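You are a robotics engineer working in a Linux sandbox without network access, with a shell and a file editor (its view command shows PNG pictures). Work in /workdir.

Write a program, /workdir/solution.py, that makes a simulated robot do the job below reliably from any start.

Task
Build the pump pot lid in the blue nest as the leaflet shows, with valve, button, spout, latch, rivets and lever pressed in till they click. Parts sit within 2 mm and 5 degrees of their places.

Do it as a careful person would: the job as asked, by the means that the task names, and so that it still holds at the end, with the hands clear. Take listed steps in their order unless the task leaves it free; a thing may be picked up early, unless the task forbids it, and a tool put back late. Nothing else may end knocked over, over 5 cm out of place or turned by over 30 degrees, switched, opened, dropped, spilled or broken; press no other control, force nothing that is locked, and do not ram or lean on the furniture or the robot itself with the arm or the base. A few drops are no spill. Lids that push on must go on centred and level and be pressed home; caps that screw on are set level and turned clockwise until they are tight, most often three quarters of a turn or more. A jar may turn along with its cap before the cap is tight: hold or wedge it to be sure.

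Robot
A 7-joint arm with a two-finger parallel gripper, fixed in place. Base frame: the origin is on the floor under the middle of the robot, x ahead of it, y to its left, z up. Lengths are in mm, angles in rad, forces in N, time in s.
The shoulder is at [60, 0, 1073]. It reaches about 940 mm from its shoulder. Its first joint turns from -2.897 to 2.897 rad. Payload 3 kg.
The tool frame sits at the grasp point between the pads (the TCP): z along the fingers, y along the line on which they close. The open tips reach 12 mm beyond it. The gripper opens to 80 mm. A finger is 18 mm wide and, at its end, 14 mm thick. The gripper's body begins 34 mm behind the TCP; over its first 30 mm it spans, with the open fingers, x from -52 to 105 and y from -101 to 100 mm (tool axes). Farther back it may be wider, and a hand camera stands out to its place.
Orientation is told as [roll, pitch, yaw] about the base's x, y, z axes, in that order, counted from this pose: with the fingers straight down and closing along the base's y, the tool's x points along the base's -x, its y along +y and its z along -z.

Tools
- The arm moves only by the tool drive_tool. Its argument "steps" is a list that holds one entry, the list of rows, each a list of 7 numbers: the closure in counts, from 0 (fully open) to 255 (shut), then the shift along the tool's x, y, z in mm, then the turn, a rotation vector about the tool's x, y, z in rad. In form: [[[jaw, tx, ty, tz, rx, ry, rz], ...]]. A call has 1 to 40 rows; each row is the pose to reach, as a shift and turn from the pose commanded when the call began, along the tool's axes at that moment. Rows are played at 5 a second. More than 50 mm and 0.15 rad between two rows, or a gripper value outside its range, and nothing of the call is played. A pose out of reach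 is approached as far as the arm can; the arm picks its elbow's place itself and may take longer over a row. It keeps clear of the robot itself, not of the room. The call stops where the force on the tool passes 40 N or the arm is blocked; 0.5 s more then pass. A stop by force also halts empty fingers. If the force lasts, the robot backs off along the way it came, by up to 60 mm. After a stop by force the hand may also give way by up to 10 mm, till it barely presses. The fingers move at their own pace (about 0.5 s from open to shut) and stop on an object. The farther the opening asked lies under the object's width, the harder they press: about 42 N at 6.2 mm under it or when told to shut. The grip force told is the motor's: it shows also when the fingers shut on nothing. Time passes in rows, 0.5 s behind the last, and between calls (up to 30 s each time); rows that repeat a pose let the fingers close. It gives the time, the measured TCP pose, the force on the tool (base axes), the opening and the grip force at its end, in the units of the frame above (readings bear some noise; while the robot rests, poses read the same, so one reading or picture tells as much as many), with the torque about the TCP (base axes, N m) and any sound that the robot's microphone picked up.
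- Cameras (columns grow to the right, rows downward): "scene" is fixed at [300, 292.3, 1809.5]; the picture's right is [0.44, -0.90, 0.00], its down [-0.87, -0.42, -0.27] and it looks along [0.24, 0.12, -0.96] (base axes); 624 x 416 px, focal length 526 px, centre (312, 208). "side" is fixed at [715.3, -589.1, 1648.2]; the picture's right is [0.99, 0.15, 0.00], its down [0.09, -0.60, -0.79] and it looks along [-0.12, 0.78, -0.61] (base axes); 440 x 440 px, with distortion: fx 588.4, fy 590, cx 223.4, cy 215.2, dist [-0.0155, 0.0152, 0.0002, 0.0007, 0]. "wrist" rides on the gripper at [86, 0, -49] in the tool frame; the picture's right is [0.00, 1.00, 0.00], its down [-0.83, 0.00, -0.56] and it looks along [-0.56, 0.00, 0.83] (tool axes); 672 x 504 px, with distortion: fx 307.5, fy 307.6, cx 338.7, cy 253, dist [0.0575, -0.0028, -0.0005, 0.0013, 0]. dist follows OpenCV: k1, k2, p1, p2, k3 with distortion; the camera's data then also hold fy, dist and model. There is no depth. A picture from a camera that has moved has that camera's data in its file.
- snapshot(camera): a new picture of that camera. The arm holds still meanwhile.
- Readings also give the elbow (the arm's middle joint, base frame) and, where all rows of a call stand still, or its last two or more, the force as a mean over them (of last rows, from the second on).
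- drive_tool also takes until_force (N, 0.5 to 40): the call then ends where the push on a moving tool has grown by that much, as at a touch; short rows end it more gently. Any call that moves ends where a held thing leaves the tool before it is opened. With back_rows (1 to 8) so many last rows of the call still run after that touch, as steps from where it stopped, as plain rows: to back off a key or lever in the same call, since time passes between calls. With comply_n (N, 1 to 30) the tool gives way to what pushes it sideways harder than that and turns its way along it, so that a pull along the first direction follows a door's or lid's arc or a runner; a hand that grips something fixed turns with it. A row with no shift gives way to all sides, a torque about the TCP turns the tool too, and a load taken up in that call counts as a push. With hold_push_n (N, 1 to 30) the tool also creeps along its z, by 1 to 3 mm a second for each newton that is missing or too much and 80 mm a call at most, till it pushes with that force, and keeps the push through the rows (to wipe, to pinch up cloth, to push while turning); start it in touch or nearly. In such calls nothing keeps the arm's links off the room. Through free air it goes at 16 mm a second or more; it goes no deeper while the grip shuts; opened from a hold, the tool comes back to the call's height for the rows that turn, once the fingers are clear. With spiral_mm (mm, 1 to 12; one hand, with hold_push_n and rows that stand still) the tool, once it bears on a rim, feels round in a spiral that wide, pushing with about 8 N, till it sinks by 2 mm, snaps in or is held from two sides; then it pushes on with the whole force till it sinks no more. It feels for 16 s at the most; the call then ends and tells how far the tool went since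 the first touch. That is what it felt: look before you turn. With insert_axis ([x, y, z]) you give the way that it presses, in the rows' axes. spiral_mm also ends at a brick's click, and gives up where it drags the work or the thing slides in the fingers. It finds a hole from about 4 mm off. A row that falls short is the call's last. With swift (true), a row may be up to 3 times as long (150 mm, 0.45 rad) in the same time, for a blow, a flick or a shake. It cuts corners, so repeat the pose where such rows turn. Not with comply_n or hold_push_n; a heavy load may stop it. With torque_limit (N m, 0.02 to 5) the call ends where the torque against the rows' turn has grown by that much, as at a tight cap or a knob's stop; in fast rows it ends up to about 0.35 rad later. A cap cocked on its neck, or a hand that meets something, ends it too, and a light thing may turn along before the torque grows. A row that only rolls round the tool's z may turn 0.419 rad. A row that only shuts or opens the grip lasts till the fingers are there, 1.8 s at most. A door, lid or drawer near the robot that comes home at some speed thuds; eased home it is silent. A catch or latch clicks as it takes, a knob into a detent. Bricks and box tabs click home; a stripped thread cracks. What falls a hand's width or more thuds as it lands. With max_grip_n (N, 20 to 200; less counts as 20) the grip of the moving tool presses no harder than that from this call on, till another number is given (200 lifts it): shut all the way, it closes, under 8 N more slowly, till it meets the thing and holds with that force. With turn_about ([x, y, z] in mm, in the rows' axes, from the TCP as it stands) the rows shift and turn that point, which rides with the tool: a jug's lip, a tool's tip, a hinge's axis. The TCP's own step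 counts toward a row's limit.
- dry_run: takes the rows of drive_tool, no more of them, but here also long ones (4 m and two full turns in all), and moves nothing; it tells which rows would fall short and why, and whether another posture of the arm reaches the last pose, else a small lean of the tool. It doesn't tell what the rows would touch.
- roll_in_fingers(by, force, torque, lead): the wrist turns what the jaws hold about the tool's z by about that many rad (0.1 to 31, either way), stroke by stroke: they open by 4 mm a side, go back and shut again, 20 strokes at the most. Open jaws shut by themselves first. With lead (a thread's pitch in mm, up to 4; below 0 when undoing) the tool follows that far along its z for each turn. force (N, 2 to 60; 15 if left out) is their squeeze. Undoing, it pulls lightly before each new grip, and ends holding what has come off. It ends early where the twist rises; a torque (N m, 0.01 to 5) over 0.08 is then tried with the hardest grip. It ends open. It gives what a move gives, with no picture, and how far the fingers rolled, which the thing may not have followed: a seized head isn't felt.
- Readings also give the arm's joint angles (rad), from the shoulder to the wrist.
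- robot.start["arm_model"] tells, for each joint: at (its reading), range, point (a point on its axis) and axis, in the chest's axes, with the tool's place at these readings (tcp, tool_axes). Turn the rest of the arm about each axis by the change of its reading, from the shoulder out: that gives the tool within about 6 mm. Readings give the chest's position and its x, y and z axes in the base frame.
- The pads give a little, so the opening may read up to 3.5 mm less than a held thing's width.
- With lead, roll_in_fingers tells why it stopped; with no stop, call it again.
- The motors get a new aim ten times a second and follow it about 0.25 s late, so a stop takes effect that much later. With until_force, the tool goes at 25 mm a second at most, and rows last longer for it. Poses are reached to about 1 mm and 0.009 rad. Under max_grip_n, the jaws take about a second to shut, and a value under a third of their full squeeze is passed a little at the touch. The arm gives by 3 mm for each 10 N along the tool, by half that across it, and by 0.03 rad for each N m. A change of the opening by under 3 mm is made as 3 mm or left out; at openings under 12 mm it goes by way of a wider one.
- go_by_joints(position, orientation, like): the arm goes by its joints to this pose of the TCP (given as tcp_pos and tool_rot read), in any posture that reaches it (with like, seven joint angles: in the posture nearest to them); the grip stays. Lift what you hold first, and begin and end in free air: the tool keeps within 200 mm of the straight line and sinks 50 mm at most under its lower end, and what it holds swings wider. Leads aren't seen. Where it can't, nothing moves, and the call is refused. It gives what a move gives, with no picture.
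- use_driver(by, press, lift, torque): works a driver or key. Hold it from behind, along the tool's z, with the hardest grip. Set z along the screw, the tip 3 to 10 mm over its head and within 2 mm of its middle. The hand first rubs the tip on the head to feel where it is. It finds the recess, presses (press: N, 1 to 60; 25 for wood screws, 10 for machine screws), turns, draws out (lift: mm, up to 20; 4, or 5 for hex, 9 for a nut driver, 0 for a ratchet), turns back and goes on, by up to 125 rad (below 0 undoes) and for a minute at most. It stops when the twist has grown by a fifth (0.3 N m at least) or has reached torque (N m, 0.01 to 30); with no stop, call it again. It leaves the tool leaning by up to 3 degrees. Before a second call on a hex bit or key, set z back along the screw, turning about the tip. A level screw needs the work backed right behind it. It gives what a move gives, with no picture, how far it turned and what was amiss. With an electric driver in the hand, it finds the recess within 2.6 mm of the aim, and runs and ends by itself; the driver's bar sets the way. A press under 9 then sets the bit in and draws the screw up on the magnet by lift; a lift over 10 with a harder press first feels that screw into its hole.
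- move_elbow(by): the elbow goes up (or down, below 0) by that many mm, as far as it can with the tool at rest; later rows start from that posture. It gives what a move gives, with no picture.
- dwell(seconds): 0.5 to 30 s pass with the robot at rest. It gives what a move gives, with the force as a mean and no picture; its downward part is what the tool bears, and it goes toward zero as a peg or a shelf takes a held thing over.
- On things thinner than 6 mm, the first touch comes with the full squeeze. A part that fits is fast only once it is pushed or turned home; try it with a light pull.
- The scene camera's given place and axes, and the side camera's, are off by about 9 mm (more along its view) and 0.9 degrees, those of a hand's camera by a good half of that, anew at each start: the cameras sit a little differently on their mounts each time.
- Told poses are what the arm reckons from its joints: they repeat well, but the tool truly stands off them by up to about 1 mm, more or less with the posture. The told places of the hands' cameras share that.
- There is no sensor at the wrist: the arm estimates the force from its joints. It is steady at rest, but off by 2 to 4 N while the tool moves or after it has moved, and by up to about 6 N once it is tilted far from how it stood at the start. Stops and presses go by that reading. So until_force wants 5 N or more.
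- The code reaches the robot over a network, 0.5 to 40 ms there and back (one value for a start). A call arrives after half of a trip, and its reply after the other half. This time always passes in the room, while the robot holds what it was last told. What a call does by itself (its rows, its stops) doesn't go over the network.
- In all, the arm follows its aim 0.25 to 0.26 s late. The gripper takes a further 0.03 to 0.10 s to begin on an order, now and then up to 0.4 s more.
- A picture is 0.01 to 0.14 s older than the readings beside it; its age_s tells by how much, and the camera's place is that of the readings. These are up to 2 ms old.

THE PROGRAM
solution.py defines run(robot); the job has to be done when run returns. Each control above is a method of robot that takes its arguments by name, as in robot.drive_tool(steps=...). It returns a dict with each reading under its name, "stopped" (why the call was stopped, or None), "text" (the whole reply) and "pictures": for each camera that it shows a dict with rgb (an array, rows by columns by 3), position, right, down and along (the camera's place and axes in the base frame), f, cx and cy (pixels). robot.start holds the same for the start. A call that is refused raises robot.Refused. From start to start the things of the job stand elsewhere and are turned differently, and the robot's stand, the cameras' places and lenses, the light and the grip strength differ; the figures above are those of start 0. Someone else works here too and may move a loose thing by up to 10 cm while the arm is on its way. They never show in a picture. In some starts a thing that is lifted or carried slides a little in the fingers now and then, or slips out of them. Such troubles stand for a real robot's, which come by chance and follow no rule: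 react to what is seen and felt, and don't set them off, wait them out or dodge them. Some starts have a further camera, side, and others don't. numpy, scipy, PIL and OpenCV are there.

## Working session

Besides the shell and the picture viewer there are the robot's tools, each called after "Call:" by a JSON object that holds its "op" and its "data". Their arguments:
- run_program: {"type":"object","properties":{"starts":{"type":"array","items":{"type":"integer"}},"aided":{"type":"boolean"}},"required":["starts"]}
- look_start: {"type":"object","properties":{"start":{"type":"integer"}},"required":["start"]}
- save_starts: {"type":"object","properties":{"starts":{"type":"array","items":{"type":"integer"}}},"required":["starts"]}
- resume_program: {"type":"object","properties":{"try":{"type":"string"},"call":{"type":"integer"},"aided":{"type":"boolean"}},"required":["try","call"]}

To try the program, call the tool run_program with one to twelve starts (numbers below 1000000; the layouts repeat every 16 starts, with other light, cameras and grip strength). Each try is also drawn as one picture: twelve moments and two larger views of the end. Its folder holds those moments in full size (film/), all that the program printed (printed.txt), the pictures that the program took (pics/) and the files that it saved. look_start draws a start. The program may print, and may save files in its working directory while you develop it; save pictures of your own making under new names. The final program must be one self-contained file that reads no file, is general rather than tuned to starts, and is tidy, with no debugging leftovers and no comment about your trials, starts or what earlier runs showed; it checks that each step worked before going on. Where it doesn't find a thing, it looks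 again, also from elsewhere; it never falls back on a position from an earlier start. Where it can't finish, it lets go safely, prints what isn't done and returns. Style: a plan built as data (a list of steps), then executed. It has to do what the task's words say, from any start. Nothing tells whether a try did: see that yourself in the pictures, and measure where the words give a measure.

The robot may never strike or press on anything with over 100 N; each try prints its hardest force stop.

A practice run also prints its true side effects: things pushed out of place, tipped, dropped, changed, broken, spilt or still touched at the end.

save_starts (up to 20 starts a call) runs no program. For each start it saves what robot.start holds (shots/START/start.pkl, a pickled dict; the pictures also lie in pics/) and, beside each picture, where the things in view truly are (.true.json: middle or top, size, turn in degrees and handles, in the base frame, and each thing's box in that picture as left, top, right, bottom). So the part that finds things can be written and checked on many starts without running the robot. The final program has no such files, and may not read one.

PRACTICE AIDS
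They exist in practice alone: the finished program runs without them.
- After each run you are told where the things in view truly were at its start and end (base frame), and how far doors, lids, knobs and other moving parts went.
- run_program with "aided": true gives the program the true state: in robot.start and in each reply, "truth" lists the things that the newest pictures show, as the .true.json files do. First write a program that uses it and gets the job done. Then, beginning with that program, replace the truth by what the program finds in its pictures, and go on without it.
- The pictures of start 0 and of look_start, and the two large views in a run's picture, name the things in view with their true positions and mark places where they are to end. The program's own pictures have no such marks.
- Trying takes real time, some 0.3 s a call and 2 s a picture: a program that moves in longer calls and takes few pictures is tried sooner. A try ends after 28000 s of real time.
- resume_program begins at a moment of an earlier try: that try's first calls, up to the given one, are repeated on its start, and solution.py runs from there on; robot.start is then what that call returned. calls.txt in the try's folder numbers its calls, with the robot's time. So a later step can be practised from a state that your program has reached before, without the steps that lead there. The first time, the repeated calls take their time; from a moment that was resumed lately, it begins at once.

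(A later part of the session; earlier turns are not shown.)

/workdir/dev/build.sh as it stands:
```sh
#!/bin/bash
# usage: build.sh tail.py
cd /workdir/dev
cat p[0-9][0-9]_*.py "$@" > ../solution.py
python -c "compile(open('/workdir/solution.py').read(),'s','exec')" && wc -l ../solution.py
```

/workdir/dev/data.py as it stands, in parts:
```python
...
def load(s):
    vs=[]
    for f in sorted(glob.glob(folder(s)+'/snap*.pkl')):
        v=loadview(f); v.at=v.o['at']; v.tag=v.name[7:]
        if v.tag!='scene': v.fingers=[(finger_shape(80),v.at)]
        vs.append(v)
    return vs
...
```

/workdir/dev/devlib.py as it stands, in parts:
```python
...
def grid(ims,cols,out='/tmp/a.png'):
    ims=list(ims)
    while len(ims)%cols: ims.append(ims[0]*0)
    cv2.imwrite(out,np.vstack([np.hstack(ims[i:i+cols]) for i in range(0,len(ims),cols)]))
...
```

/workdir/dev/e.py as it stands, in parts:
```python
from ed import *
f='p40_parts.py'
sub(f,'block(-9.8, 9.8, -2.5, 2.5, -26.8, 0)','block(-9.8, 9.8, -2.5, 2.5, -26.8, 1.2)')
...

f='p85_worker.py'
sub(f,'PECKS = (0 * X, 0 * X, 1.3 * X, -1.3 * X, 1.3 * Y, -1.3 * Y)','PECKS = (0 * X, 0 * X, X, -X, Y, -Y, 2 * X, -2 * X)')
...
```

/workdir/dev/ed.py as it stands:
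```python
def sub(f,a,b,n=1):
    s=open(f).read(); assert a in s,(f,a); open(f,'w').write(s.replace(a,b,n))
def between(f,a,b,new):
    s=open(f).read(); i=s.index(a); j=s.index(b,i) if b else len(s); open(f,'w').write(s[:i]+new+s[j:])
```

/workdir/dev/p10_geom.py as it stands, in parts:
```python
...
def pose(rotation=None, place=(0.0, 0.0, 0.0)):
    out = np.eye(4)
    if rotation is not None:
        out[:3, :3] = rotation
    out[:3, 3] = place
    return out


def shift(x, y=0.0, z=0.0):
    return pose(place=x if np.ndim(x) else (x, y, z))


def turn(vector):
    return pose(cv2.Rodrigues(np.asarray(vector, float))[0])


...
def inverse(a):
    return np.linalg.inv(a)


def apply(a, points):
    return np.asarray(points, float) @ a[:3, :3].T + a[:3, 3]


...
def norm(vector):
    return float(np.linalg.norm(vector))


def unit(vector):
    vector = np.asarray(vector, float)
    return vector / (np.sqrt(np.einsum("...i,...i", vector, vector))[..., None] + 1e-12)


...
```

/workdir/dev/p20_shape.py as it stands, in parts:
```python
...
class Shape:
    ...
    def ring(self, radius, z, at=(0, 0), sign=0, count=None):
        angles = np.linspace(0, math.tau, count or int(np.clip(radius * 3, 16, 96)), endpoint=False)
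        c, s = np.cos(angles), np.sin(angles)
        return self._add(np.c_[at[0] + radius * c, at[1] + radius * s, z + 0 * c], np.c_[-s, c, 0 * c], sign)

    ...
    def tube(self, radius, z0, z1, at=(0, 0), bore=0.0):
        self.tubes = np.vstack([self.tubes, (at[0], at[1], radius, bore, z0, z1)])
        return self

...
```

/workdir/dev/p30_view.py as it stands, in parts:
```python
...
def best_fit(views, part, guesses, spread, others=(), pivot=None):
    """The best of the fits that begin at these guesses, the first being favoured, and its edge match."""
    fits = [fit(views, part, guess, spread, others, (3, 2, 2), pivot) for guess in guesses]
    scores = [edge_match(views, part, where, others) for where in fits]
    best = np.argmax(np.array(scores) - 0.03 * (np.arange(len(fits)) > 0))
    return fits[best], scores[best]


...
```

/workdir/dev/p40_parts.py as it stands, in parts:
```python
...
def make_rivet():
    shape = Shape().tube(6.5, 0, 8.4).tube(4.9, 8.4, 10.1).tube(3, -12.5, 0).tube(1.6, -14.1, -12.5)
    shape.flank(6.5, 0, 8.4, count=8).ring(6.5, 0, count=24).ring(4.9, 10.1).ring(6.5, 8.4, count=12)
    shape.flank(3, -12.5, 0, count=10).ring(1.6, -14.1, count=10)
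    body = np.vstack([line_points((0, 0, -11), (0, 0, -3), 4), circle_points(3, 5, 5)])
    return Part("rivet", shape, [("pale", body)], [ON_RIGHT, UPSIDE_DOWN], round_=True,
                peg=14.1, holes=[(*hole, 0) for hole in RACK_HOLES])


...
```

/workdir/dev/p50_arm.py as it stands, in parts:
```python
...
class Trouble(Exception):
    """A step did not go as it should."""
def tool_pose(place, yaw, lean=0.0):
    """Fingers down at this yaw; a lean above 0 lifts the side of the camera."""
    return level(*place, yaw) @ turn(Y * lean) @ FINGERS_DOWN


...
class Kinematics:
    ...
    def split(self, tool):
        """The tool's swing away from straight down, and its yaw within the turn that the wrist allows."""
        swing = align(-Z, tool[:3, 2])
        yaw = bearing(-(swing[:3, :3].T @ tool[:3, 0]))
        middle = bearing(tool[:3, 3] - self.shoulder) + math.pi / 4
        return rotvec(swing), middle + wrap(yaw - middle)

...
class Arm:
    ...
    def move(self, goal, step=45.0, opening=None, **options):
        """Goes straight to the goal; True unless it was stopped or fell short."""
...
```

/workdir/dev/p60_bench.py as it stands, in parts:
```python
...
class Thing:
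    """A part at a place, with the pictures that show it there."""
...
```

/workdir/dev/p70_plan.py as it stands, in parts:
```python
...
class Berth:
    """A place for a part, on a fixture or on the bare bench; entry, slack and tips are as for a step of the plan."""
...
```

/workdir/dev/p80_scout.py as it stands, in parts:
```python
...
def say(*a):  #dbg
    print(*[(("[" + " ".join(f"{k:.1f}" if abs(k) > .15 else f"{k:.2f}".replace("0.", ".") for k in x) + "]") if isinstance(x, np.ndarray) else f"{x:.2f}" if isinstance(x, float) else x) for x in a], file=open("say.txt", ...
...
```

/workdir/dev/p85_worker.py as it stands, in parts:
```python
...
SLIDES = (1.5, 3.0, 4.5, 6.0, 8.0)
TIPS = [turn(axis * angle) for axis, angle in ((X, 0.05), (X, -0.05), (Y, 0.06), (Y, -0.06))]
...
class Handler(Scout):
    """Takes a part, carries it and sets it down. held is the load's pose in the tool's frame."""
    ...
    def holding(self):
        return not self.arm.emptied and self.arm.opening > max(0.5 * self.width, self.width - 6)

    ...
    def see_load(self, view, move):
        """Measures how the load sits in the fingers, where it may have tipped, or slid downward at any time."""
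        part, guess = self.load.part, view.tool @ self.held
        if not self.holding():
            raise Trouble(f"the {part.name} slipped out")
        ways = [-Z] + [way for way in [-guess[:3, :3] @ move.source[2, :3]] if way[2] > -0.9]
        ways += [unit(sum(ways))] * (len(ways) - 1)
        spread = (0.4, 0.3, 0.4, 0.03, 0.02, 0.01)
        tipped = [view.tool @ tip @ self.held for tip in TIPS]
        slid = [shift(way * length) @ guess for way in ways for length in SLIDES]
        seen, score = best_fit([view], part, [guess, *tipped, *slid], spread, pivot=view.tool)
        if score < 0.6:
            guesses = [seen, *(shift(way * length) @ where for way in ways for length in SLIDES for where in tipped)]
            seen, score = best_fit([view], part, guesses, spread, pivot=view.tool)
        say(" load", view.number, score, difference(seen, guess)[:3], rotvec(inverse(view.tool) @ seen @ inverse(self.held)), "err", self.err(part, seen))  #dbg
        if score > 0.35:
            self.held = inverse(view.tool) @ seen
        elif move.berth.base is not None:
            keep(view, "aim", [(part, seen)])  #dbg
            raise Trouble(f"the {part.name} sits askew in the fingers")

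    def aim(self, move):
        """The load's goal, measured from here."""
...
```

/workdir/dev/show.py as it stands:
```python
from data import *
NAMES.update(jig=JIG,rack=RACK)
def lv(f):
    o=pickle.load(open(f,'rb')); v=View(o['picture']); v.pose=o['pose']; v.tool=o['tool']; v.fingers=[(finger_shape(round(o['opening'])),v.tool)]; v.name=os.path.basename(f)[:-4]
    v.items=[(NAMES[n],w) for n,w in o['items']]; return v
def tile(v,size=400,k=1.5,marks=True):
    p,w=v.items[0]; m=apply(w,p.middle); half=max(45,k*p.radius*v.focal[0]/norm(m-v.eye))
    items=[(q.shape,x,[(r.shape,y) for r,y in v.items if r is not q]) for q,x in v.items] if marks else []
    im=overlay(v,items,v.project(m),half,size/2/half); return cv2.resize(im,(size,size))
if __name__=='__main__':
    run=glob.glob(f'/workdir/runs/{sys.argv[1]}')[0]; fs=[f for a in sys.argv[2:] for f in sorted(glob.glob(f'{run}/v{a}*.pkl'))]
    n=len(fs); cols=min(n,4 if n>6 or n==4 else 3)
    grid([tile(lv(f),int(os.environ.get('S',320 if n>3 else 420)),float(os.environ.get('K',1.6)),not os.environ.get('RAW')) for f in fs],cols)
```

```bash
cd /workdir/dev; export OMP_NUM_THREADS=1; python - <<'E'
from ed import *
sub('p40_parts.py','.tube(4.9, 8.4, 10.1)','.tube(5.15, 8.4, 10.1)')
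sub('p40_parts.py','.ring(4.9, 10.1).ring(6.5, 8.4, count=12)','.ring(5.15, 10.1, count=24).ring(6.5, 8.4, count=12)')
between('p85_worker.py','''        """Measures how the load sits''','''        say(" load"''','''        """Measures how the load sits in the fingers, where it may have tipped, or slid downward at any time.

        A slide along the line of sight doesn't show, nor does the tipping of a peg that is seen end on.
        """
        part, guess = self.load.part, view.tool @ self.held
        if not self.holding():
            raise Trouble(f"the {part.name} slipped out")
        sight = unit(apply(guess, part.middle) - view.eye)
        ways = [-Z] + [way for way in [-guess[:3, :3] @ move.source[2, :3]] if way[2] > -0.9]
        ways = [way for way in ways + [unit(sum(ways))] * (len(ways) - 1) if abs(way @ sight) < 0.8]
        end_on = abs(guess[:3, 2] @ sight) > 0.9
        spread = (0.4, 0.3, 0.4, 0.03, 0.02, 0.01) if not end_on else (0.4, 0.3, 0.4, 0.008, 0.008, 0.01)
        tipped = [view.tool @ tip @ self.held for tip in TIPS if not end_on]
        slid = [shift(way * length) @ guess for way in ways for length in SLIDES]
        seen, score = best_fit([view], part, [guess, *tipped, *slid], spread, pivot=view.tool)
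        if score < 0.6:
            guesses = [seen, *(shift(way * length) @ where for way in ways for length in SLIDES for where in tipped)]
            seen, score = best_fit([view], part, guesses, spread, pivot=view.tool)
''')
E
./build.sh; cat devlib.py | head -40; cat > l1.py <<'E'
from show import *
import re,types,solution
from multiprocessing import Pool
def nums(s): return np.array([float(x) for x in s.split()])
def cases(pat):
    for run in sorted(glob.glob('/workdir/runs/'+pat)):
        if not os.path.exists(run+'/say.txt'): continue
        mv=None
        for l in open(run+'/say.txt'):
            if l.startswith(' move'): mv=l.split(); first=True
            if l.startswith(' load') and first:
                first=False; a=re.findall(r'\[(.*?)\]',l); w=l.split()
                yield run,int(w[1]),float(w[2]),mv[1],float(mv[6]),float(mv[7]),mv[-1],nums(a[0]),nums(a[1]),nums(a[2])
def test(c):
    run,n,sc,name,l0,l1,to,d,r,err=c
    f=glob.glob(f'{run}/v{n:03d}aim.pkl')
    if not f: return None
    v=lv(f[0]); part,seen=v.items[0]; T=v.tool[:3,:3]
    guess=pose(T@turn(-r)[:3,:3]@T.T@seen[:3,:3],seen[:3,3]-d); held=inverse(v.tool)@guess
    src=tool_pose((0,0,0),0,math.radians(l0))
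    if src[2,0]*l0<0: src=tool_pose((0,0,0),0,-math.radians(l0))
    out=[]; solution.say=lambda *a:out.append(a); solution.keep=lambda *a:None
    me=types.SimpleNamespace(load=Thing(part,guess),held=held,holding=lambda:True,err=lambda *a:0)
    v.number=n
    try: Handler.see_load(me,v,types.SimpleNamespace(source=src@held,berth=Berth(None)))
    except Trouble: pass
    new=v.tool@me.held; a=out[0]
    e=err+apply(new,part.middle)-apply(seen,part.middle) if len(err) else err
    return f'{run[-11:]} {n} {name} {l0:.0f} {l1:.0f} {to[:4]} old {sc:.2f} {d.round(1)} new {a[2]:.2f} {a[3].round(1)} {a[4].round(2)} err {e.round(1)}',a[2],norm(a[3]),norm(d)
if __name__=='__main__':
    cs=[c for p in sys.argv[1].split(',') for c in cases(p) if eval(sys.argv[2])]
    rs=[r for r in Pool(2).imap(test,cs) if r]
    for r in rs:
        if r[1]<.5 or r[2]>1.0 or '-v' in sys.argv: print(r[0])
    print(len(rs),np.percentile([r[1] for r in rs],[0,10,50,90]).round(2))
E
python l1.py '019*,020*' 'c[5]>=45'
```

```text
2145 ../solution.py
import glob,pickle,os
for _f in sorted(glob.glob('/workdir/dev/p[0-9][0-9]_*.py')):
    exec(compile(open(_f).read(),_f,'exec'))
def loadview(f,mount=None):
    o=pickle.load(open(f,'rb')); v=View(list(o['pictures'].values())[0],mount); v.o=o; v.name=os.path.basename(f)[:-4]; return v
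def overlay(v,items,centre=None,half=80,scale=4,gamma=.7,flip=True):
    if centre is None: centre=v.project(items[0][1][:3,3])
    cx,cy=int(centre[0]),int(centre[1])
    im=(255*(v.rgb/255)**gamma).astype(np.uint8)[:,:,::-1]
    M=np.array([[scale,0,(half-cx)*scale],[0,scale,(half-cy)*scale]],float)
    im=cv2.warpAffine(im,M,(int(2*half*scale),int(2*half*scale)),flags=cv2.INTER_CUBIC)
    for it in items:
        rows=v.visible(it[0],it[1],list(it[2] if len(it)>2 else ())+v.fingers)
        for p in v.project(apply(it[1],rows[:,:3])):
            q=(M[:,:2]@p+M[:,2])*16
            cv2.circle(im,(int(q[0]),int(q[1])),16,(255,0,255),-1,cv2.LINE_AA,4)
    im=np.ascontiguousarray(im[::-1,::-1]) if flip else im
    cv2.putText(im,getattr(v,'name',''),(3,13),0,.45,(0,255,255),1)
    return im
def grid(ims,cols,out='/tmp/a.png'):
    ims=list(ims)
    while len(ims)%cols: ims.append(ims[0]*0)
    cv2.imwrite(out,np.vstack([np.hstack(ims[i:i+cols]) for i in range(0,len(ims),cols)]))
def rect(v,frame,half,pitch,gamma=.7,tick=10):
    xs,ys=(np.arange(-h,h+pitch/2,pitch) for h in half); g=np.stack([*np.meshgrid(xs,ys),np.zeros((len(ys),len(xs)))],-1); im=v.sample(v.project(apply(frame,g)),v.rgb)
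    im=np.ascontiguousarray((255*(im/255)**gamma).astype(np.uint8)[::-1,:,::-1])
    for x in range(-int(half[0]//tick)*tick,int(half[0])+1,tick):
        for y in range(-int(half[1]//tick)*tick,int(half[1])+1,tick):
            cv2.drawMarker(im,(int(round((x+half[0])/pitch)),int(round((half[1]-y)/pitch))),(0,255,255) if x and y else (0,0,255),cv2.MARKER_CROSS,5)
    return im
def measure(views,build,p0,free,reaches=(8,5,3,2,2),mountfree=True,jitter=.25,verbose=True):
    """build(p, view) -> list of (shape, pose). p includes m0..m5"""
    p=dict(p0); nv=len(views); J=np.zeros((nv,6))
    names=list(free)+(['m%d'%i for i in range(6)] if mountfree else [])
    def cam(p,v,j): return nudge(v.told,j*np.r_[1,1,1,.002,.002,.002])@shift(p['m0'],p['m1'],p['m2'])@turn([p['m3'],p['m4'],p['m5']])
    for reach in reaches:
        obs=[]
        for k,v in enumerate(views):
            v.pose=cam(p,v,J[k]); items=build(p,v); ob=[]
            for i,(s,T) in enumerate(items):multiprocessing.pool.RemoteTraceback: 
"""
Traceback (most recent call last):
  File "/workdir/dev/l1.py", line 27, in test
    new=v.tool@me.held; a=out[0]
                          ~~~^^^
IndexError: list index out of range
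"""

The above exception was the direct cause of the following exception:

Traceback (most recent call last):
  File "/workdir/dev/l1.py", line 32, in <module>
    rs=[r for r in Pool(2).imap(test,cs) if r]
                   ~~~~~~~~~~~~^^^^^^^^^
IndexError: list index out of range
```

```bash
cd /workdir/dev; export OMP_NUM_THREADS=1; sed -i 's/import re,types,solution/import re,types,devlib as solution/' l1.py; python l1.py '019*,020*' 'c[5]>=45'
```

```text
019_start15 46 rivet -25 65 RACK old 0.68 [0.8 0.8 0.7] new 0.62 [ 0.8  1.  -0. ] [-0.  0.  0.] err [-0.1 -1.2  1.6]
/019_start7 59 rivet -25 65 RACK old 0.50 [-0.6  0.5 -4.6] new 0.59 [-1.   0.9 -0.3] [-0. -0.  0.] err [-0.4 -0.8  0.2]
/019_start8 78 rivet -25 65 RACK old 0.61 [0.6 0.1 0.5] new 0.49 [-0.2 -0.2 -0.1] [-0.  0. -0.] err [-0.9 -0.7 -1.6]
/019_start9 16 spout -25 65 RACK old 0.79 [-0.1 -0.5 -7.8] new 0.54 [-0.1  0.3 -1.1] [-0.  0.  0.] err [-1.3  1.2 -0. ]
/019_start9 44 rivet -25 65 RACK old 0.61 [ 0.2 -0.5 -3.9] new 0.27 [-0.  -0.2 -0. ] [-0.  0.  0.] err [ 0.8 -1.1  0.1]
/019_start9 147 rivet -25 65 RACK old 0.62 [ 0.9 -0.7 -5.1] new 0.23 [-0.1 -0.2 -0. ] [-0.  0.  0.] err [ 0.8 -0.1 -0.3]
020_start18 28 rivet -25 65 RACK old 0.64 [-0.9  0.6 -3.7] new 0.59 [-0.9  0.8 -0.2] [-0. -0.  0.] err [-0.9 -2.1  0.1]
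020_start23 60 rivet -25 65 RACK old 0.61 [-0.  -1.   0.6] new 0.45 [ 0.2  0.  -0.1] [0. 0. 0.] err [ 0.5 -1.3 -1.4]
020_start24 48 rivet -25 65 RACK old 0.51 [ 0.7  0.9 -4.5] new 0.24 [ 0.2 -0.4  0.1] [-0.  0.  0.] err [ 1.2 -1.8 -0.1]
020_start26 49 rivet -25 65 RACK old 0.64 [ 0.6 -0.1 -7.4] new 0.39 [-0.5 -0.2 -0.1] [-0. -0.  0.] err [ 0.9 -1.3 -0.1]
020_start26 60 rivet -25 65 RACK old 0.64 [ 0.4 -0.  -5.4] new 0.31 [ 0.1  0.3 -0. ] [ 0.  0. -0.] err [ 1.8 -0.   1.1]
020_start26 188 rivet -25 65 RACK old 0.67 [ 0.4  0.7 -3.8] new 0.30 [ 0.1  0.6 -1.1] [ 0. -0. -0.] err [0.6 2.5 0.5]
020_start26 197 rivet -25 65 RACK old 0.63 [ 0.2  0.4 -2.4] new 0.25 [ 0.1 -0.1 -0.1] [-0.  0.  0.] err [ 1.2  2.7 -0.1]
020_start26 202 rivet -25 65 RACK old 0.62 [ 0.4  0.8 -5.2] new 0.26 [ 0.1  0.6 -1.1] [ 0.  0. -0.] err [0.8 2.2 0.5]
020_start26 211 rivet -25 65 RACK old 0.70 [ 0.3  1.2 -5.2] new 0.32 [-0.2 -0.4 -0.1] [-0. -0.  0.] err [ 0.8  2.4 -0. ]
020_start26 220 rivet -26 65 RACK old 0.65 [ 0.3  1.  -7.3] new 0.28 [ 0.1  0.5 -1.1] [ 0. -0. -0.] err [0.6 2.3 0.9]
020_start26 227 rivet -25 65 RACK old 0.64 [ 0.5  0.9 -5.2] new 0.28 [ 0.3  0.6 -1.1] [ 0.  0. -0.] err [ 0.5  2.1 -0. ]
020_start28 53 rivet -25 65 RACK old 0.62 [ 0.8 -1.4 -5. ] new 0.50 [-0.7  0.7 -0.1] [-0. -0.  0.] err [-0.1 -1.  -0.5]
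020_start28 64 rivet -25 65 RACK old 0.63 [ 1.   1.1 -7.1] new 0.38 [-0.6 -0.7 -0.2] [ 0. -0.  0.] err [ 0.5 -0.  -0.3]
020_start28 138 rivet -25 65 RACK old 0.61 [ 0.8  0.4 -3.8] new 0.30 [0.  0.3 0. ] [0. 0. 0.] err [0.5 0.7 0.4]
020_start28 301 rivet -25 65 RACK old 0.60 [-0.5  0.2 -4.6] new 0.51 [-1.   0.4 -0.1] [-0. -0.  0.] err [-0.3 -1.   0.4]
38 [0.23 0.27 0.54 0.75]
```

```bash
cd /workdir/dev; export OMP_NUM_THREADS=1; cat > /tmp/v.py <<'E'
import sys; sys.path.insert(0,'/workdir/dev')
from l1 import *
ts=[]
for c in cases('020_start2[468]'):
    run,n,sc,name,l0,l1,to,d,r,err=c
    if (run[-2:],n) in (('24',48),('26',60),('26',197),('28',138),('28',53),('26',220)):
        v=lv(glob.glob(f'{run}/v{n:03d}aim.pkl')[0]); part,seen=v.items[0]; T=v.tool[:3,:3]
        guess=pose(T@turn(-r)[:3,:3]@T.T@seen[:3,:3],seen[:3,3]-d); v.items=[(part,guess)]
        print(n,(inverse(v.tool)@guess).round(2)[:3])
        ts.append(tile(v,420,.8,True))
grid(ts,3)
E
python /tmp/v.py
```

```text
48 [[ 0.42  0.    0.91 -2.52]
 [ 0.   -1.    0.    0.05]
 [ 0.91  0.   -0.42 13.25]]
60 [[ 0.42  0.    0.91 -3.97]
 [ 0.   -1.   -0.   -0.01]
 [ 0.91  0.   -0.42 12.79]]
197 [[ 0.42  0.    0.91 -4.7 ]
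 [-0.   -1.    0.   -0.02]
 [ 0.91 -0.   -0.42 12.93]]
220 [[ 0.42  0.    0.91 -3.4 ]
 [ 0.   -1.   -0.   -0.03]
 [ 0.91  0.   -0.42 12.15]]
53 [[ 0.43 -0.    0.9  -3.95]
 [-0.   -1.    0.   -0.05]
 [ 0.9  -0.   -0.43 13.12]]
138 [[ 0.42 -0.    0.91 -3.91]
 [-0.   -1.    0.   -0.04]
 [ 0.91 -0.   -0.42 13.64]]
```

View /tmp/a.png

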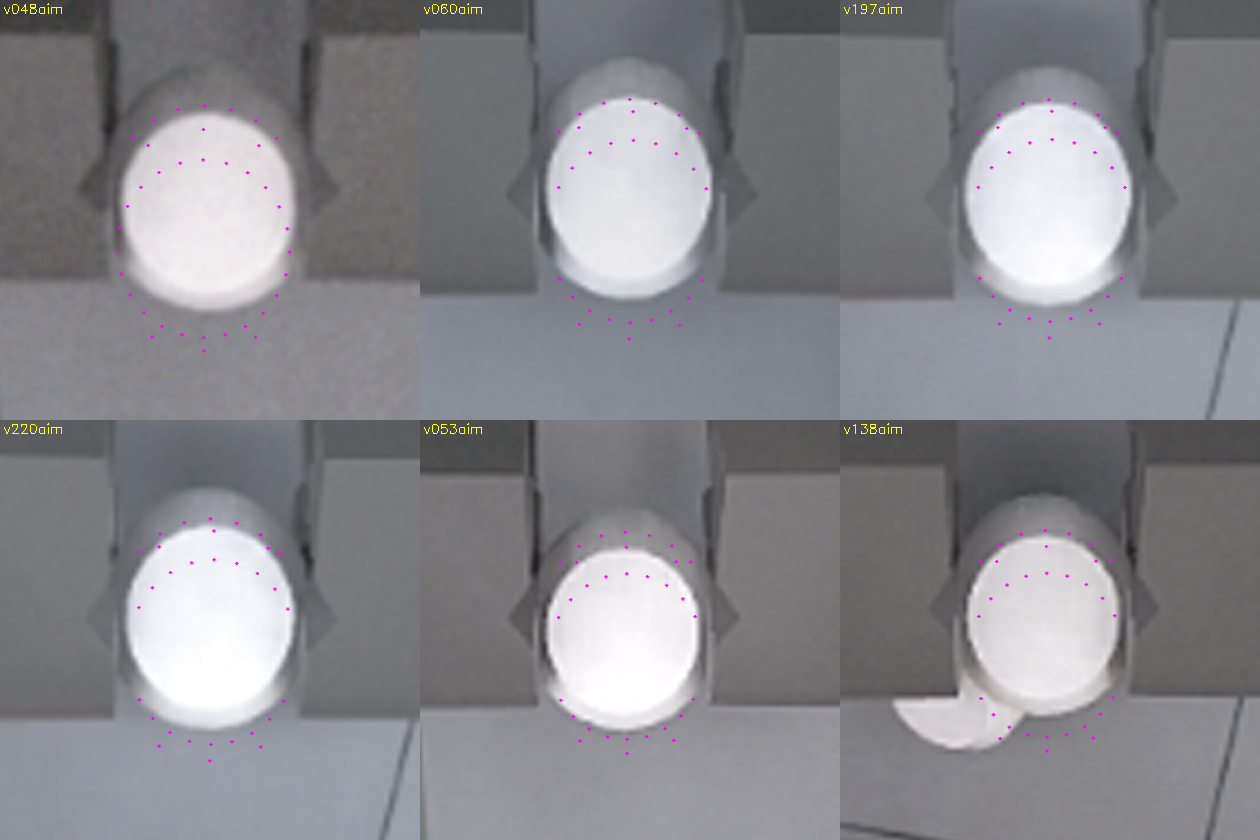

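```bash
cd /workdir/dev; export OMP_NUM_THREADS=1; sed -i 's/^SLIDES = .*/SLIDES = (-3.0, -1.5, 1.5, 3.0, 4.5, 6.0, 8.0)/' p85_worker.py; python l1.py '019*,020*' 'c[5]>=45' -v; python l1.py '019*,020*' 'c[5]<45'
```

```text
019_start15 16 spout -25 65 RACK old 0.72 [ 0.3 -0.2 -0. ] new 0.76 [ 0.3 -0.3  1. ] [ 0.  0. -0.] err [ 0.2 -0.7  0. ]
019_start15 46 rivet -25 65 RACK old 0.68 [0.8 0.8 0.7] new 0.62 [ 0.8  1.  -0. ] [-0.  0.  0.] err [-0.1 -1.2  1.6]
/019_start7 59 rivet -25 65 RACK old 0.50 [-0.6  0.5 -4.6] new 0.63 [-1.1  1.  -0. ] [-0. -0.  0.] err [-0.4 -0.8  0.5]
/019_start8 78 rivet -25 65 RACK old 0.61 [0.6 0.1 0.5] new 0.86 [-1.1  1.2 -0. ] [ 0.  0. -0.] err [-1.8  0.7 -1.5]
/019_start9 16 spout -25 65 RACK old 0.79 [-0.1 -0.5 -7.8] new 0.66 [ 0.8 -0.9 -0.1] [-0.  0.  0.] err [-0.4  0.1  1. ]
/019_start9 44 rivet -25 65 RACK old 0.61 [ 0.2 -0.5 -3.9] new 0.74 [-1.8  1.6  0. ] [-0. -0.  0.] err [-0.9  0.5  0.1]
/019_start9 63 rivet -25 65 RACK old 0.88 [-0.1 -0.3  0.7] new 0.79 [-0.5  0.2 -0. ] [-0.  0.  0.] err [-1.2  1.4  0.6]
/019_start9 147 rivet -25 65 RACK old 0.62 [ 0.9 -0.7 -5.1] new 0.77 [-2.   0.7  0. ] [-0. -0.  0.] err [-1.2  0.6 -0.3]
020_start17 27 spout -25 65 RACK old 0.78 [ 0.  -0.1 -1.4] new 0.73 [ 0.2 -0.1 -0.2] [-0.  0.  0.] err [ 0.5  1.7 -0.6]
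020_start17 50 rivet -30 60 RACK old 0.69 [-0.2  0.5 -8. ] new 0.66 [-1.5 -0.5 -0.1] [-0. -0.  0.] err [ 0.7  0.7 -0.2]
020_start17 66 rivet -30 60 RACK old 0.68 [-0.4  0.7 -7.9] new 0.97 [-0.3 -1.2 -0. ] [-0. -0. -0.] err [0.6 0.9 0.1]
020_start17 74 rivet -30 60 RACK old 0.67 [-0.4  0.5 -7.9] new 0.97 [-0.3 -1.3 -0.1] [ 0. -0.  0.] err [ 0.3  1.5 -0.1]
020_start18 28 rivet -25 65 RACK old 0.64 [-0.9  0.6 -3.7] new 0.84 [-1.2  0.9 -0.1] [-0.  0.  0.] err [-1.1 -2.   0.2]
020_start18 35 rivet -25 65 RACK old 0.76 [ 0.2 -0.1  0.5] new 0.79 [-0.1 -0.3 -0.2] [-0.  0.  0.] err [-0.3 -1.6 -0.6]
020_start20 36 spout -25 65 RACK old 0.65 [-0.1  0.4 -3.1] new 0.58 [ 0.7 -0.6  0.1] [ 0. -0. -0.] err [ 1.1 -0.7  0.7]
020_start21 16 spout -25 65 RACK old 0.71 [-0.1  0.4 -3. ] new 0.57 [ 0.3  0.2 -0.3] [-0.  0.  0.] err [ 0.4 -0.9 -1.3]
020_start21 78 rivet -25 65 RACK old 0.64 [ 0.  -0.3  0. ] new 0.66 [ 0.1 -0.2 -0.1] [-0.  0.  0.] err [ 0.3 -1.2 -0.1]
020_start21 84 rivet -25 65 RACK old 0.67 [-0.  -0.4 -0. ] new 0.63 [ 0.1 -0.2 -0.1] [-0. -0.  0.] err [ 0.5 -1.5 -0. ]
020_start23 60 rivet -25 65 RACK old 0.61 [-0.  -1.   0.6] new 0.61 [-1.2  0.8 -0.1] [-0.  0.  0.] err [-0.9 -0.5 -1.4]
020_start23 71 rivet -25 65 RACK old 0.76 [-0.8 -0.1 -0. ] new 0.75 [-0.9  0.2 -0.1] [-0.  0.  0.] err [-0.7 -1.  -1. ]
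020_start23 148 rivet -25 65 RACK old 0.72 [-0.2 -0.1  0.1] new 0.84 [-0.2 -0.2 -0.1] [-0. -0.  0.] err [ 0.  -1.2 -1.6]
020_start24 48 rivet -25 65 RACK old 0.51 [ 0.7  0.9 -4.5] new 0.81 [-1.6  2.  -0. ] [ 0. -0. -0.] err [-0.4  0.1 -0.1]
020_start26 28 spout -25 65 RACK old 0.80 [-0.1  0.3 -0.1] new 0.74 [-0.1  0.2 -0.2] [-0.01 -0.    0.  ] err [0.1 1.3 0.3]
020_start26 49 rivet -25 65 RACK old 0.64 [ 0.6 -0.1 -7.4] new 0.80 [-1.8  1.4 -0.1] [-0.  0. -0.] err [-0.4  0.3 -0.1]
020_start26 60 rivet -25 65 RACK old 0.64 [ 0.4 -0.  -5.4] new 0.53 [-2.   1.   2.2] [0. 0. 0.] err [-0.2  1.   3.3]
020_start26 177 rivet -30 60 RACK old 0.71 [-0.2  0.5 -0.1] new 0.68 [-1.4  1.4 -0.1] [-0. -0.  0.] err [-0.2  1.7  0.9]
020_start26 188 rivet -25 65 RACK old 0.67 [ 0.4  0.7 -3.8] new 0.85 [-0.9 -1.5 -0.2] [-0.  0.  0.] err [-0.3  0.9  0.3]
020_start26 197 rivet -25 65 RACK old 0.63 [ 0.2  0.4 -2.4] new 0.68 [-0.9 -1.6 -0.2] [-0.  0.  0.] err [ 0.3  1.1 -0.3]
020_start26 202 rivet -25 65 RACK old 0.62 [ 0.4  0.8 -5.2] new 0.84 [-1.  -1.6 -0.2] [-0. -0.  0.] err [-0.2  0.6  0.3]
020_start26 211 rivet -25 65 RACK old 0.70 [ 0.3  1.2 -5.2] new 0.83 [-0.8 -1.3 -0.1] [0. 0. 0.] err [-0.   1.1 -0.1]
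020_start26 220 rivet -26 65 RACK old 0.65 [ 0.3  1.  -7.3] new 0.82 [-0.9 -1.5 -0.2] [-0.  0.  0.] err [-0.3  0.8  0.7]
020_start26 227 rivet -25 65 RACK old 0.64 [ 0.5  0.9 -5.2] new 0.79 [-0.9 -1.4 -0.1] [-0.  0.  0.] err [-0.3  0.7 -0.1]
020_start28 53 rivet -25 65 RACK old 0.62 [ 0.8 -1.4 -5. ] new 0.82 [-1.2  0.9 -0.1] [-0.  0.  0.] err [-0.6 -0.8 -0.5]
020_start28 64 rivet -25 65 RACK old 0.63 [ 1.   1.1 -7.1] new 0.84 [-1.  -1.6 -0.2] [-0. -0. -0.] err [ 0.1 -0.9 -0.3]
020_start28 138 rivet -25 65 RACK old 0.61 [ 0.8  0.4 -3.8] new 0.75 [-1.2 -2.  -0. ] [-0.  0.  0.] err [-0.7 -1.3  0.4]
020_start28 301 rivet -25 65 RACK old 0.60 [-0.5  0.2 -4.6] new 0.79 [-1.4  0.5 -0.1] [-0.  0.  0.] err [-0.8 -0.9  0.4]
020_start29 27 spout -15 55 ASID old 0.63 [-0.1  0.1 -0.1] new 0.67 [ 0.1 -0.3 -0.3] [ 0.01 -0.06 -0.  ] err [-0.3  0.6  0.7]
020_start30 16 spout -24 65 RACK old 0.89 [-0.5  0.5 -5.7] new 0.63 [ 0.3 -0.5  1. ] [ 0.  0. -0.] err [-0.2 -1.6  1. ]
38 [0.53 0.61 0.76 0.84]
019_start13 49 rivet 45 -45 RACK old 0.72 [-0.  -0.2  0.5] new 0.84 [-0.6 -0.9  0.4] [ 0.01 -0.   -0.  ] err [ 1.3  0.9 -0.8]
019_start13 55 rivet 0 0 ASID old 0.69 [-0.6  0.3 -0.6] new 0.75 [ 0.4 -0.3 -0.9] [ 0. -0. -0.] err [ 1.3 -1.4 -0.4]
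019_start13 78 spring -1 0 HOUS old 0.56 [-0.1  1.3  0. ] new 0.55 [-0.1  1.4 -0. ] [-0.02 -0.02  0.  ] err [ 0.1  0.6 -0.9]
019_start15 12 spout -5 -5 ASID old 0.62 [-0.   1.3 -0.9] new 0.61 [-0.1  1.3 -1. ] [ 0.   -0.04  0.01] err [-1.   1.  -0.9]
019_start15 32 rivet -5 15 ASID old 0.68 [-0.2 -0.3 -4.6] new 0.40 [ 0.   0.4 -1.2] [-0.01 -0.07  0.  ] err [0.6 0.4 1.1]
019_start15 63 housing 0 0 JIG old 0.44 [ 0.1 -0.5 -6.3] new 0.40 [ 0.1 -0.5 -6.3] [0.   0.   0.01] err [ 0.2 -1.2  0.1]
019_start15 69 valve -2 0 HOUS old 0.80 [ 0.  -0.1 -1.4] new 0.80 [-0.  -0.1 -1.4] [-0.    0.01  0.  ] err [-0.1  0.   0.3]
019_start15 105 cover 0 0 HOUS old 0.26 [-0.6 -0.3 -7.7] new 0.26 [-0.6 -0.3 -7.7] [ 0.   -0.01  0.01] err [ 0.1 -0.8 11.5]
/019_start6 86 button -1 0 HOUS old 0.57 [-0.1 -0.2 -0. ] new 0.61 [-0.1 -0.3  1.3] [-0.   -0.04 -0.  ] err [ 1.1 -1.2  1.7]
/019_start6 99 spout 0 0 HOUS old 0.68 [ 0.1 -0.   0.2] new 0.70 [-0.3 -0.3  1.1] [0.01 0.01 0.  ] err [ 1.  -0.6  0.9]
/019_start7 29 rivet 0 0 ASID old 0.00 [ 0.1  0.1 -0.1] new 0.03 [-0.6 -0.3 -7.1] [-0.   -0.07  0.  ] err [ 0.5  0.1 -0.8]
/019_start7 55 rivet 10 10 ASID old 0.33 [-0.5  1.3  0.4] new 0.66 [-0.2  0.6  3.8] [ 0.08 -0.   -0.  ] err [-0.   0.   0.7]
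/019_start7 77 spring -1 0 HOUS old 0.65 [1. 1. 0.] new 0.64 [ 1.1  1.  -0. ] [-0.01 -0.03 -0.  ] err [ 0.8  0.6 -0.9]
/019_start8 35 latch 45 -45 RACK old 0.74 [-0.3 -0.2  0.1] new 0.78 [ 0.1  0.1 -1.4] [ 0.01  0.01 -0.  ] err [-0.7  0.5 -1. ]
/019_start8 88 rivet 45 -45 RACK old 0.78 [-0.   0.3 -0.1] new 0.79 [-0.1  1.1 -0. ] [ 0.   -0.02 -0.  ] err [-1.3  3.6  0.5]
/019_start8 106 spring 0 0 HOUS old 0.53 [ 1.   0.4 -0.1] new 0.61 [-1.  -0.1  1.7] [-0.01  0.05 -0.  ] err [-0.9  1.   0.9]
/019_start9 51 rivet 0 0 ASID old 0.56 [ 0.  -0.3  0.9] new 0.72 [-0.3 -0.1  1.8] [-0.01  0.    0.  ] err [-1.1 -0.   0.8]
/019_start9 100 latch 5 0 HOUS old 0.81 [1.  0.5 0.3] new 0.90 [1.1 0.6 0.3] [ 0.05 -0.07 -0.  ] err [0.4 1.1 0.8]
/019_start9 154 rivet 0 0 ASID old 0.63 [-0.2 -0.   1.9] new 0.81 [-0.1  0.2  3.1] [-0.01  0.   -0.  ] err [-0.7  0.8  1.6]
020_start17 33 latch 0 0 ASID old 0.54 [0.5 0.2 0.2] new 0.67 [-0.2 -0.2  1.2] [ 0.    0.03 -0.  ] err [ 0.9  0.9 -0.1]
020_start17 54 rivet -8 0 RACK old 0.46 [-0.  -0.8  0.5] new 0.44 [-0.1 -0.8  0.5] [-0.08 -0.01  0.  ] err [ 1.8  1.  -0.3]
020_start17 166 spring -1 0 HOUS old 0.54 [-1.1 -0.3 -0.3] new 0.55 [-1.3 -0.5 -0.3] [-0.   -0.02 -0.  ] err [-1.1  1.  -0.5]
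020_start17 184 latch 9 10 HOUS old 0.80 [-0.2 -0.8 -0.9] new 0.79 [-0.2 -0.7 -0.9] [-0.04  0.01  0.  ] err [-0.5  0.6 -0.9]
020_start18 12 spout 0 0 ASID old 0.67 [ 0.1 -0.2  0.6] new 0.73 [ 0.3 -0.2  1.2] [ 0. -0. -0.] err [ 0.7 -1.6  0.7]
020_start18 59 housing -15 -15 JIG old 0.84 [-1.1  0.1  0.6] new 0.84 [-1.1  0.1  0.6] [0.01 0.   0.02] err [-0.7 -1.3 -0.3]
020_start20 42 latch 0 0 ASID old 0.72 [-0.2 -0.6  0.5] new 0.75 [-0.2 -0.7  1. ] [-0.01  0.02 -0.  ] err [ 0.4 -0.8  0.7]
020_start20 70 rivet 5 5 ASID old 0.71 [-0.1 -0.6 -1.8] new 0.73 [-0.1 -0.6 -1.8] [-0.01  0.01  0.  ] err [-0.  -0.5  1. ]
020_start20 92 spring 0 0 HOUS old 0.64 [ 0.3  1.  -4. ] new 0.63 [ 0.3  1.  -4. ] [-0.   -0.02 -0.  ] err [0.9 0.4 0.4]
020_start20 98 bellows 0 0 HOUS old 0.71 [ 0.7  0.5 -0.6] new 0.71 [ 0.7  0.5 -0.6] [ 0.01 -0.03 -0.  ] err [ 0.6 -0.5 -0.1]
020_start20 110 latch -7 0 HOUS old 0.70 [-0.7  0.2  0.1] new 0.89 [-0.4  0.4  1.4] [ 0.04  0.01 -0.  ] err [-0.8 -0.4 -0.6]
020_start20 124 spout 4 0 HOUS old 0.60 [ 0.6 -0.1  0.4] new 0.67 [ 0.2 -0.5  1. ] [ 0.02 -0.02 -0.  ] err [ 0.6 -0.3  0.4]
020_start20 152 rivet 0 5 COVE old 0.73 [-0.1 -1.1 -0.1] new 0.65 [-0.1 -1.1 -0.1] [0.01 0.08 0.  ] err [ 0.6 -1.4  1.4]
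020_start21 132 button 4 5 HOUS old 0.64 [-0.   0.5 -9.3] new 0.64 [-0.   0.5 -9.3] [-0.01 -0.02 -0.  ] err [ 0.  -0.9  1.1]
020_start21 145 spout 0 0 HOUS old 0.82 [ 0.   0.1 -2.9] new 0.82 [-0.4 -0.2 -2. ] [-0.01  0.01 -0.  ] err [ 0.2 -1.2  0.3]
020_start21 169 rivet 3 5 COVE old 0.69 [-0.3 -0.1 -1.7] new 0.65 [-0.9 -0.9 -1. ] [-0.01  0.07 -0.  ] err [-0.8 -2.   0.4]
020_start23 16 spout 45 -45 RACK old 0.68 [-2.2  1.9 -3.5] new 0.69 [-1.3  1.1 -3.2] [-0.01  0.03 -0.  ] err [-1.2 -0.1 -1.5]
020_start23 29 rivet 0 0 ASID old 0.51 [-0.1  0.   0.2] new 0.50 [-0.1  0.   0.2] [ 0.   -0.01 -0.  ] err [-0.5 -1.1 -0.8]
020_start23 33 rivet 45 -45 RACK old 0.83 [-0.3  1.2 -0.7] new 0.81 [-0.3  1.3 -0.7] [-0.01 -0.01 -0.  ] err [-0.  -0.  -1.2]
020_start23 56 rivet 10 10 ASID old 0.31 [-0.5  0.5  0.4] new 0.62 [ 0.3 -0.1  3. ] [ 0.06  0.   -0.  ] err [-0.2 -0.5  0.1]
020_start23 67 rivet 0 0 ASID old 0.31 [ 0.1 -0.4  0.7] new 0.52 [ 0.2 -0.3  3.8] [-0.1  -0.01  0.01] err [-0.3 -1.  -0.7]
020_start23 89 spring -1 0 HOUS old 0.57 [ 1.1  1.2 -0.3] new 0.59 [-0.7  0.5  1.5] [-0.02  0.02  0.  ] err [-0.1  0.1 -0. ]
020_start23 104 button 0 0 HOUS old 0.32 [-1.2  0.2 -8.6] new 0.32 [-1.2  0.2 -8.6] [-0.02  0.07 -0.  ] err [-0.4 -0.3 10.7]
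020_start23 114 latch 2 0 HOUS old 0.93 [ 0.3  0.9 -1.3] new 0.93 [ 0.3  0.9 -1.3] [-0.03 -0.02  0.  ] err [-0.4  0.  -1. ]
020_start23 121 spout 0 0 HOUS old 0.69 [-0.   0.2 -3. ] new 0.70 [-0.1  0.3 -3. ] [-0.01 -0.02  0.  ] err [-1.   0.1 -1.3]
020_start23 133 rivet 0 0 COVE old 0.73 [ 0.1  0.  -1.6] new 0.75 [ 0.1  0.  -1.7] [ 0.01  0.   -0.  ] err [-1.1 -1.  -1.7]
020_start23 142 rivet 0 0 ASID old 0.49 [0.3 0.4 0.6] new 0.43 [0.  0.2 0.3] [-0.01 -0.01 -0.  ] err [-0.4 -0.4 -1.6]
020_start24 12 spout 0 0 ASID old 0.77 [-0.1 -0.4  0.5] new 0.79 [-0.5 -0.5  0.8] [ 0.02  0.03 -0.  ] err [-0.3 -0.9  0.9]
020_start24 16 spout 45 -45 RACK old 0.68 [-0.2  0.4  0.9] new 0.68 [0.1 0.2 1. ] [0.01 0.01 0.  ] err [-0.2 -0.6  0.9]
020_start24 23 latch 0 0 ASID old 0.64 [ 0.3 -0.2  0.1] new 0.65 [0.7 0.1 0.7] [-0.01  0.04  0.01] err [ 0.3 -0.7  1.6]
020_start24 55 rivet 0 0 ASID old 0.49 [ 0.1 -0.1  1.4] new 0.78 [-0.   0.2  3.4] [0.01 0.   0.  ] err [-0.1 -0.1  0.9]
020_start24 93 spring 0 0 HOUS old 0.58 [ 1.1  0.4 -0.2] new 0.57 [ 1.1  0.4 -0.2] [-0.   -0.03 -0.  ] err [ 1.  -0.6  0.7]
020_start24 117 spout 0 0 HOUS old 0.65 [-0.2 -0.4  0.5] new 0.64 [-0.2 -0.5  1.4] [ 0.    0.02 -0.  ] err [-0.9 -0.8  1.3]
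020_start24 141 rivet -1 0 COVE old 0.75 [ 0.  -0.1 -4.5] new 0.71 [-0.  -0.2 -4.5] [-0.    0.02  0.  ] err [-1.  -0.6  0.6]
020_start26 38 latch -6 5 RACK old 0.85 [-0.5 -0.9 -0.2] new 0.86 [-0.4 -0.9 -0.2] [ 0.04  0.1  -0.  ] err [ 0.6  2.2 -0.5]
020_start26 159 rivet 45 -27 ASID old 0.72 [ 0.3  0.5 -1.1] new 0.74 [ 2.1  1.2 -1.6] [-0.02 -0.03  0.  ] err [ 1.9  2.3 -0.7]
020_start26 319 housing 0 0 JIG old 0.82 [ 0.2 -1.   0.3] new 0.82 [ 0.2 -1.   0.3] [0.   0.   0.02] err [-0.9  0.5  0.6]
020_start26 347 button -1 0 HOUS old 0.62 [ 0.7 -0.9  0. ] new 0.62 [ 0.7 -0.9  0. ] [ 0.    0.01 -0.  ] err [-0.1  1.1  0.2]
020_start28 28 latch 10 10 ASID old 0.94 [ 0.9 -0.3  0.3] new 0.94 [ 0.9 -0.3  0.3] [-0.01  0.07  0.  ] err [-0.1 -1.3  0.7]
020_start28 37 latch -7 5 RACK old 0.77 [-0.5 -1.1 -0.2] new 0.77 [-0.5 -1.1 -0.2] [0.04 0.09 0.  ] err [-0.6 -0.9 -1. ]
020_start28 42 latch -7 5 RACK old 0.75 [-0.7 -1.1 -0.1] new 0.75 [-0.7 -1.1 -0.1] [0.03 0.11 0.  ] err [ 0.4 -0.3 -1.6]
020_start28 229 bellows 0 0 HOUS old 0.76 [0.9 0.4 0.3] new 0.76 [0.9 0.4 0.3] [-0.   -0.04 -0.  ] err [-0.7 -1.1 -0.9]
020_start28 275 rivet 45 -45 RACK old 0.73 [-1.3  0.8 -3.5] new 0.73 [-1.2  0.9 -3.5] [-0.09  0.01  0.  ] err [-0.4 -0.4  0.4]
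020_start30 36 rivet 45 -45 RACK old 0.84 [-0.3  1.3 -0.7] new 0.82 [-0.3  1.4 -0.7] [-0.01 -0.02 -0.  ] err [-0.2 -0.9  0.5]
020_start30 76 valve 0 0 HOUS old 0.73 [-0.4  0.1  0.9] new 0.76 [ 0.1 -0.3  1.3] [-0.01 -0.   -0.  ] err [-1.3 -1.3  0.7]
322 [0.03 0.6  0.74 0.86]
```

```bash
cd /workdir/dev; export OMP_NUM_THREADS=1; K=2.5 S=300 python show.py 020_start28 066 067 074 075 087 088 119 120
```

```text
(no output)
```

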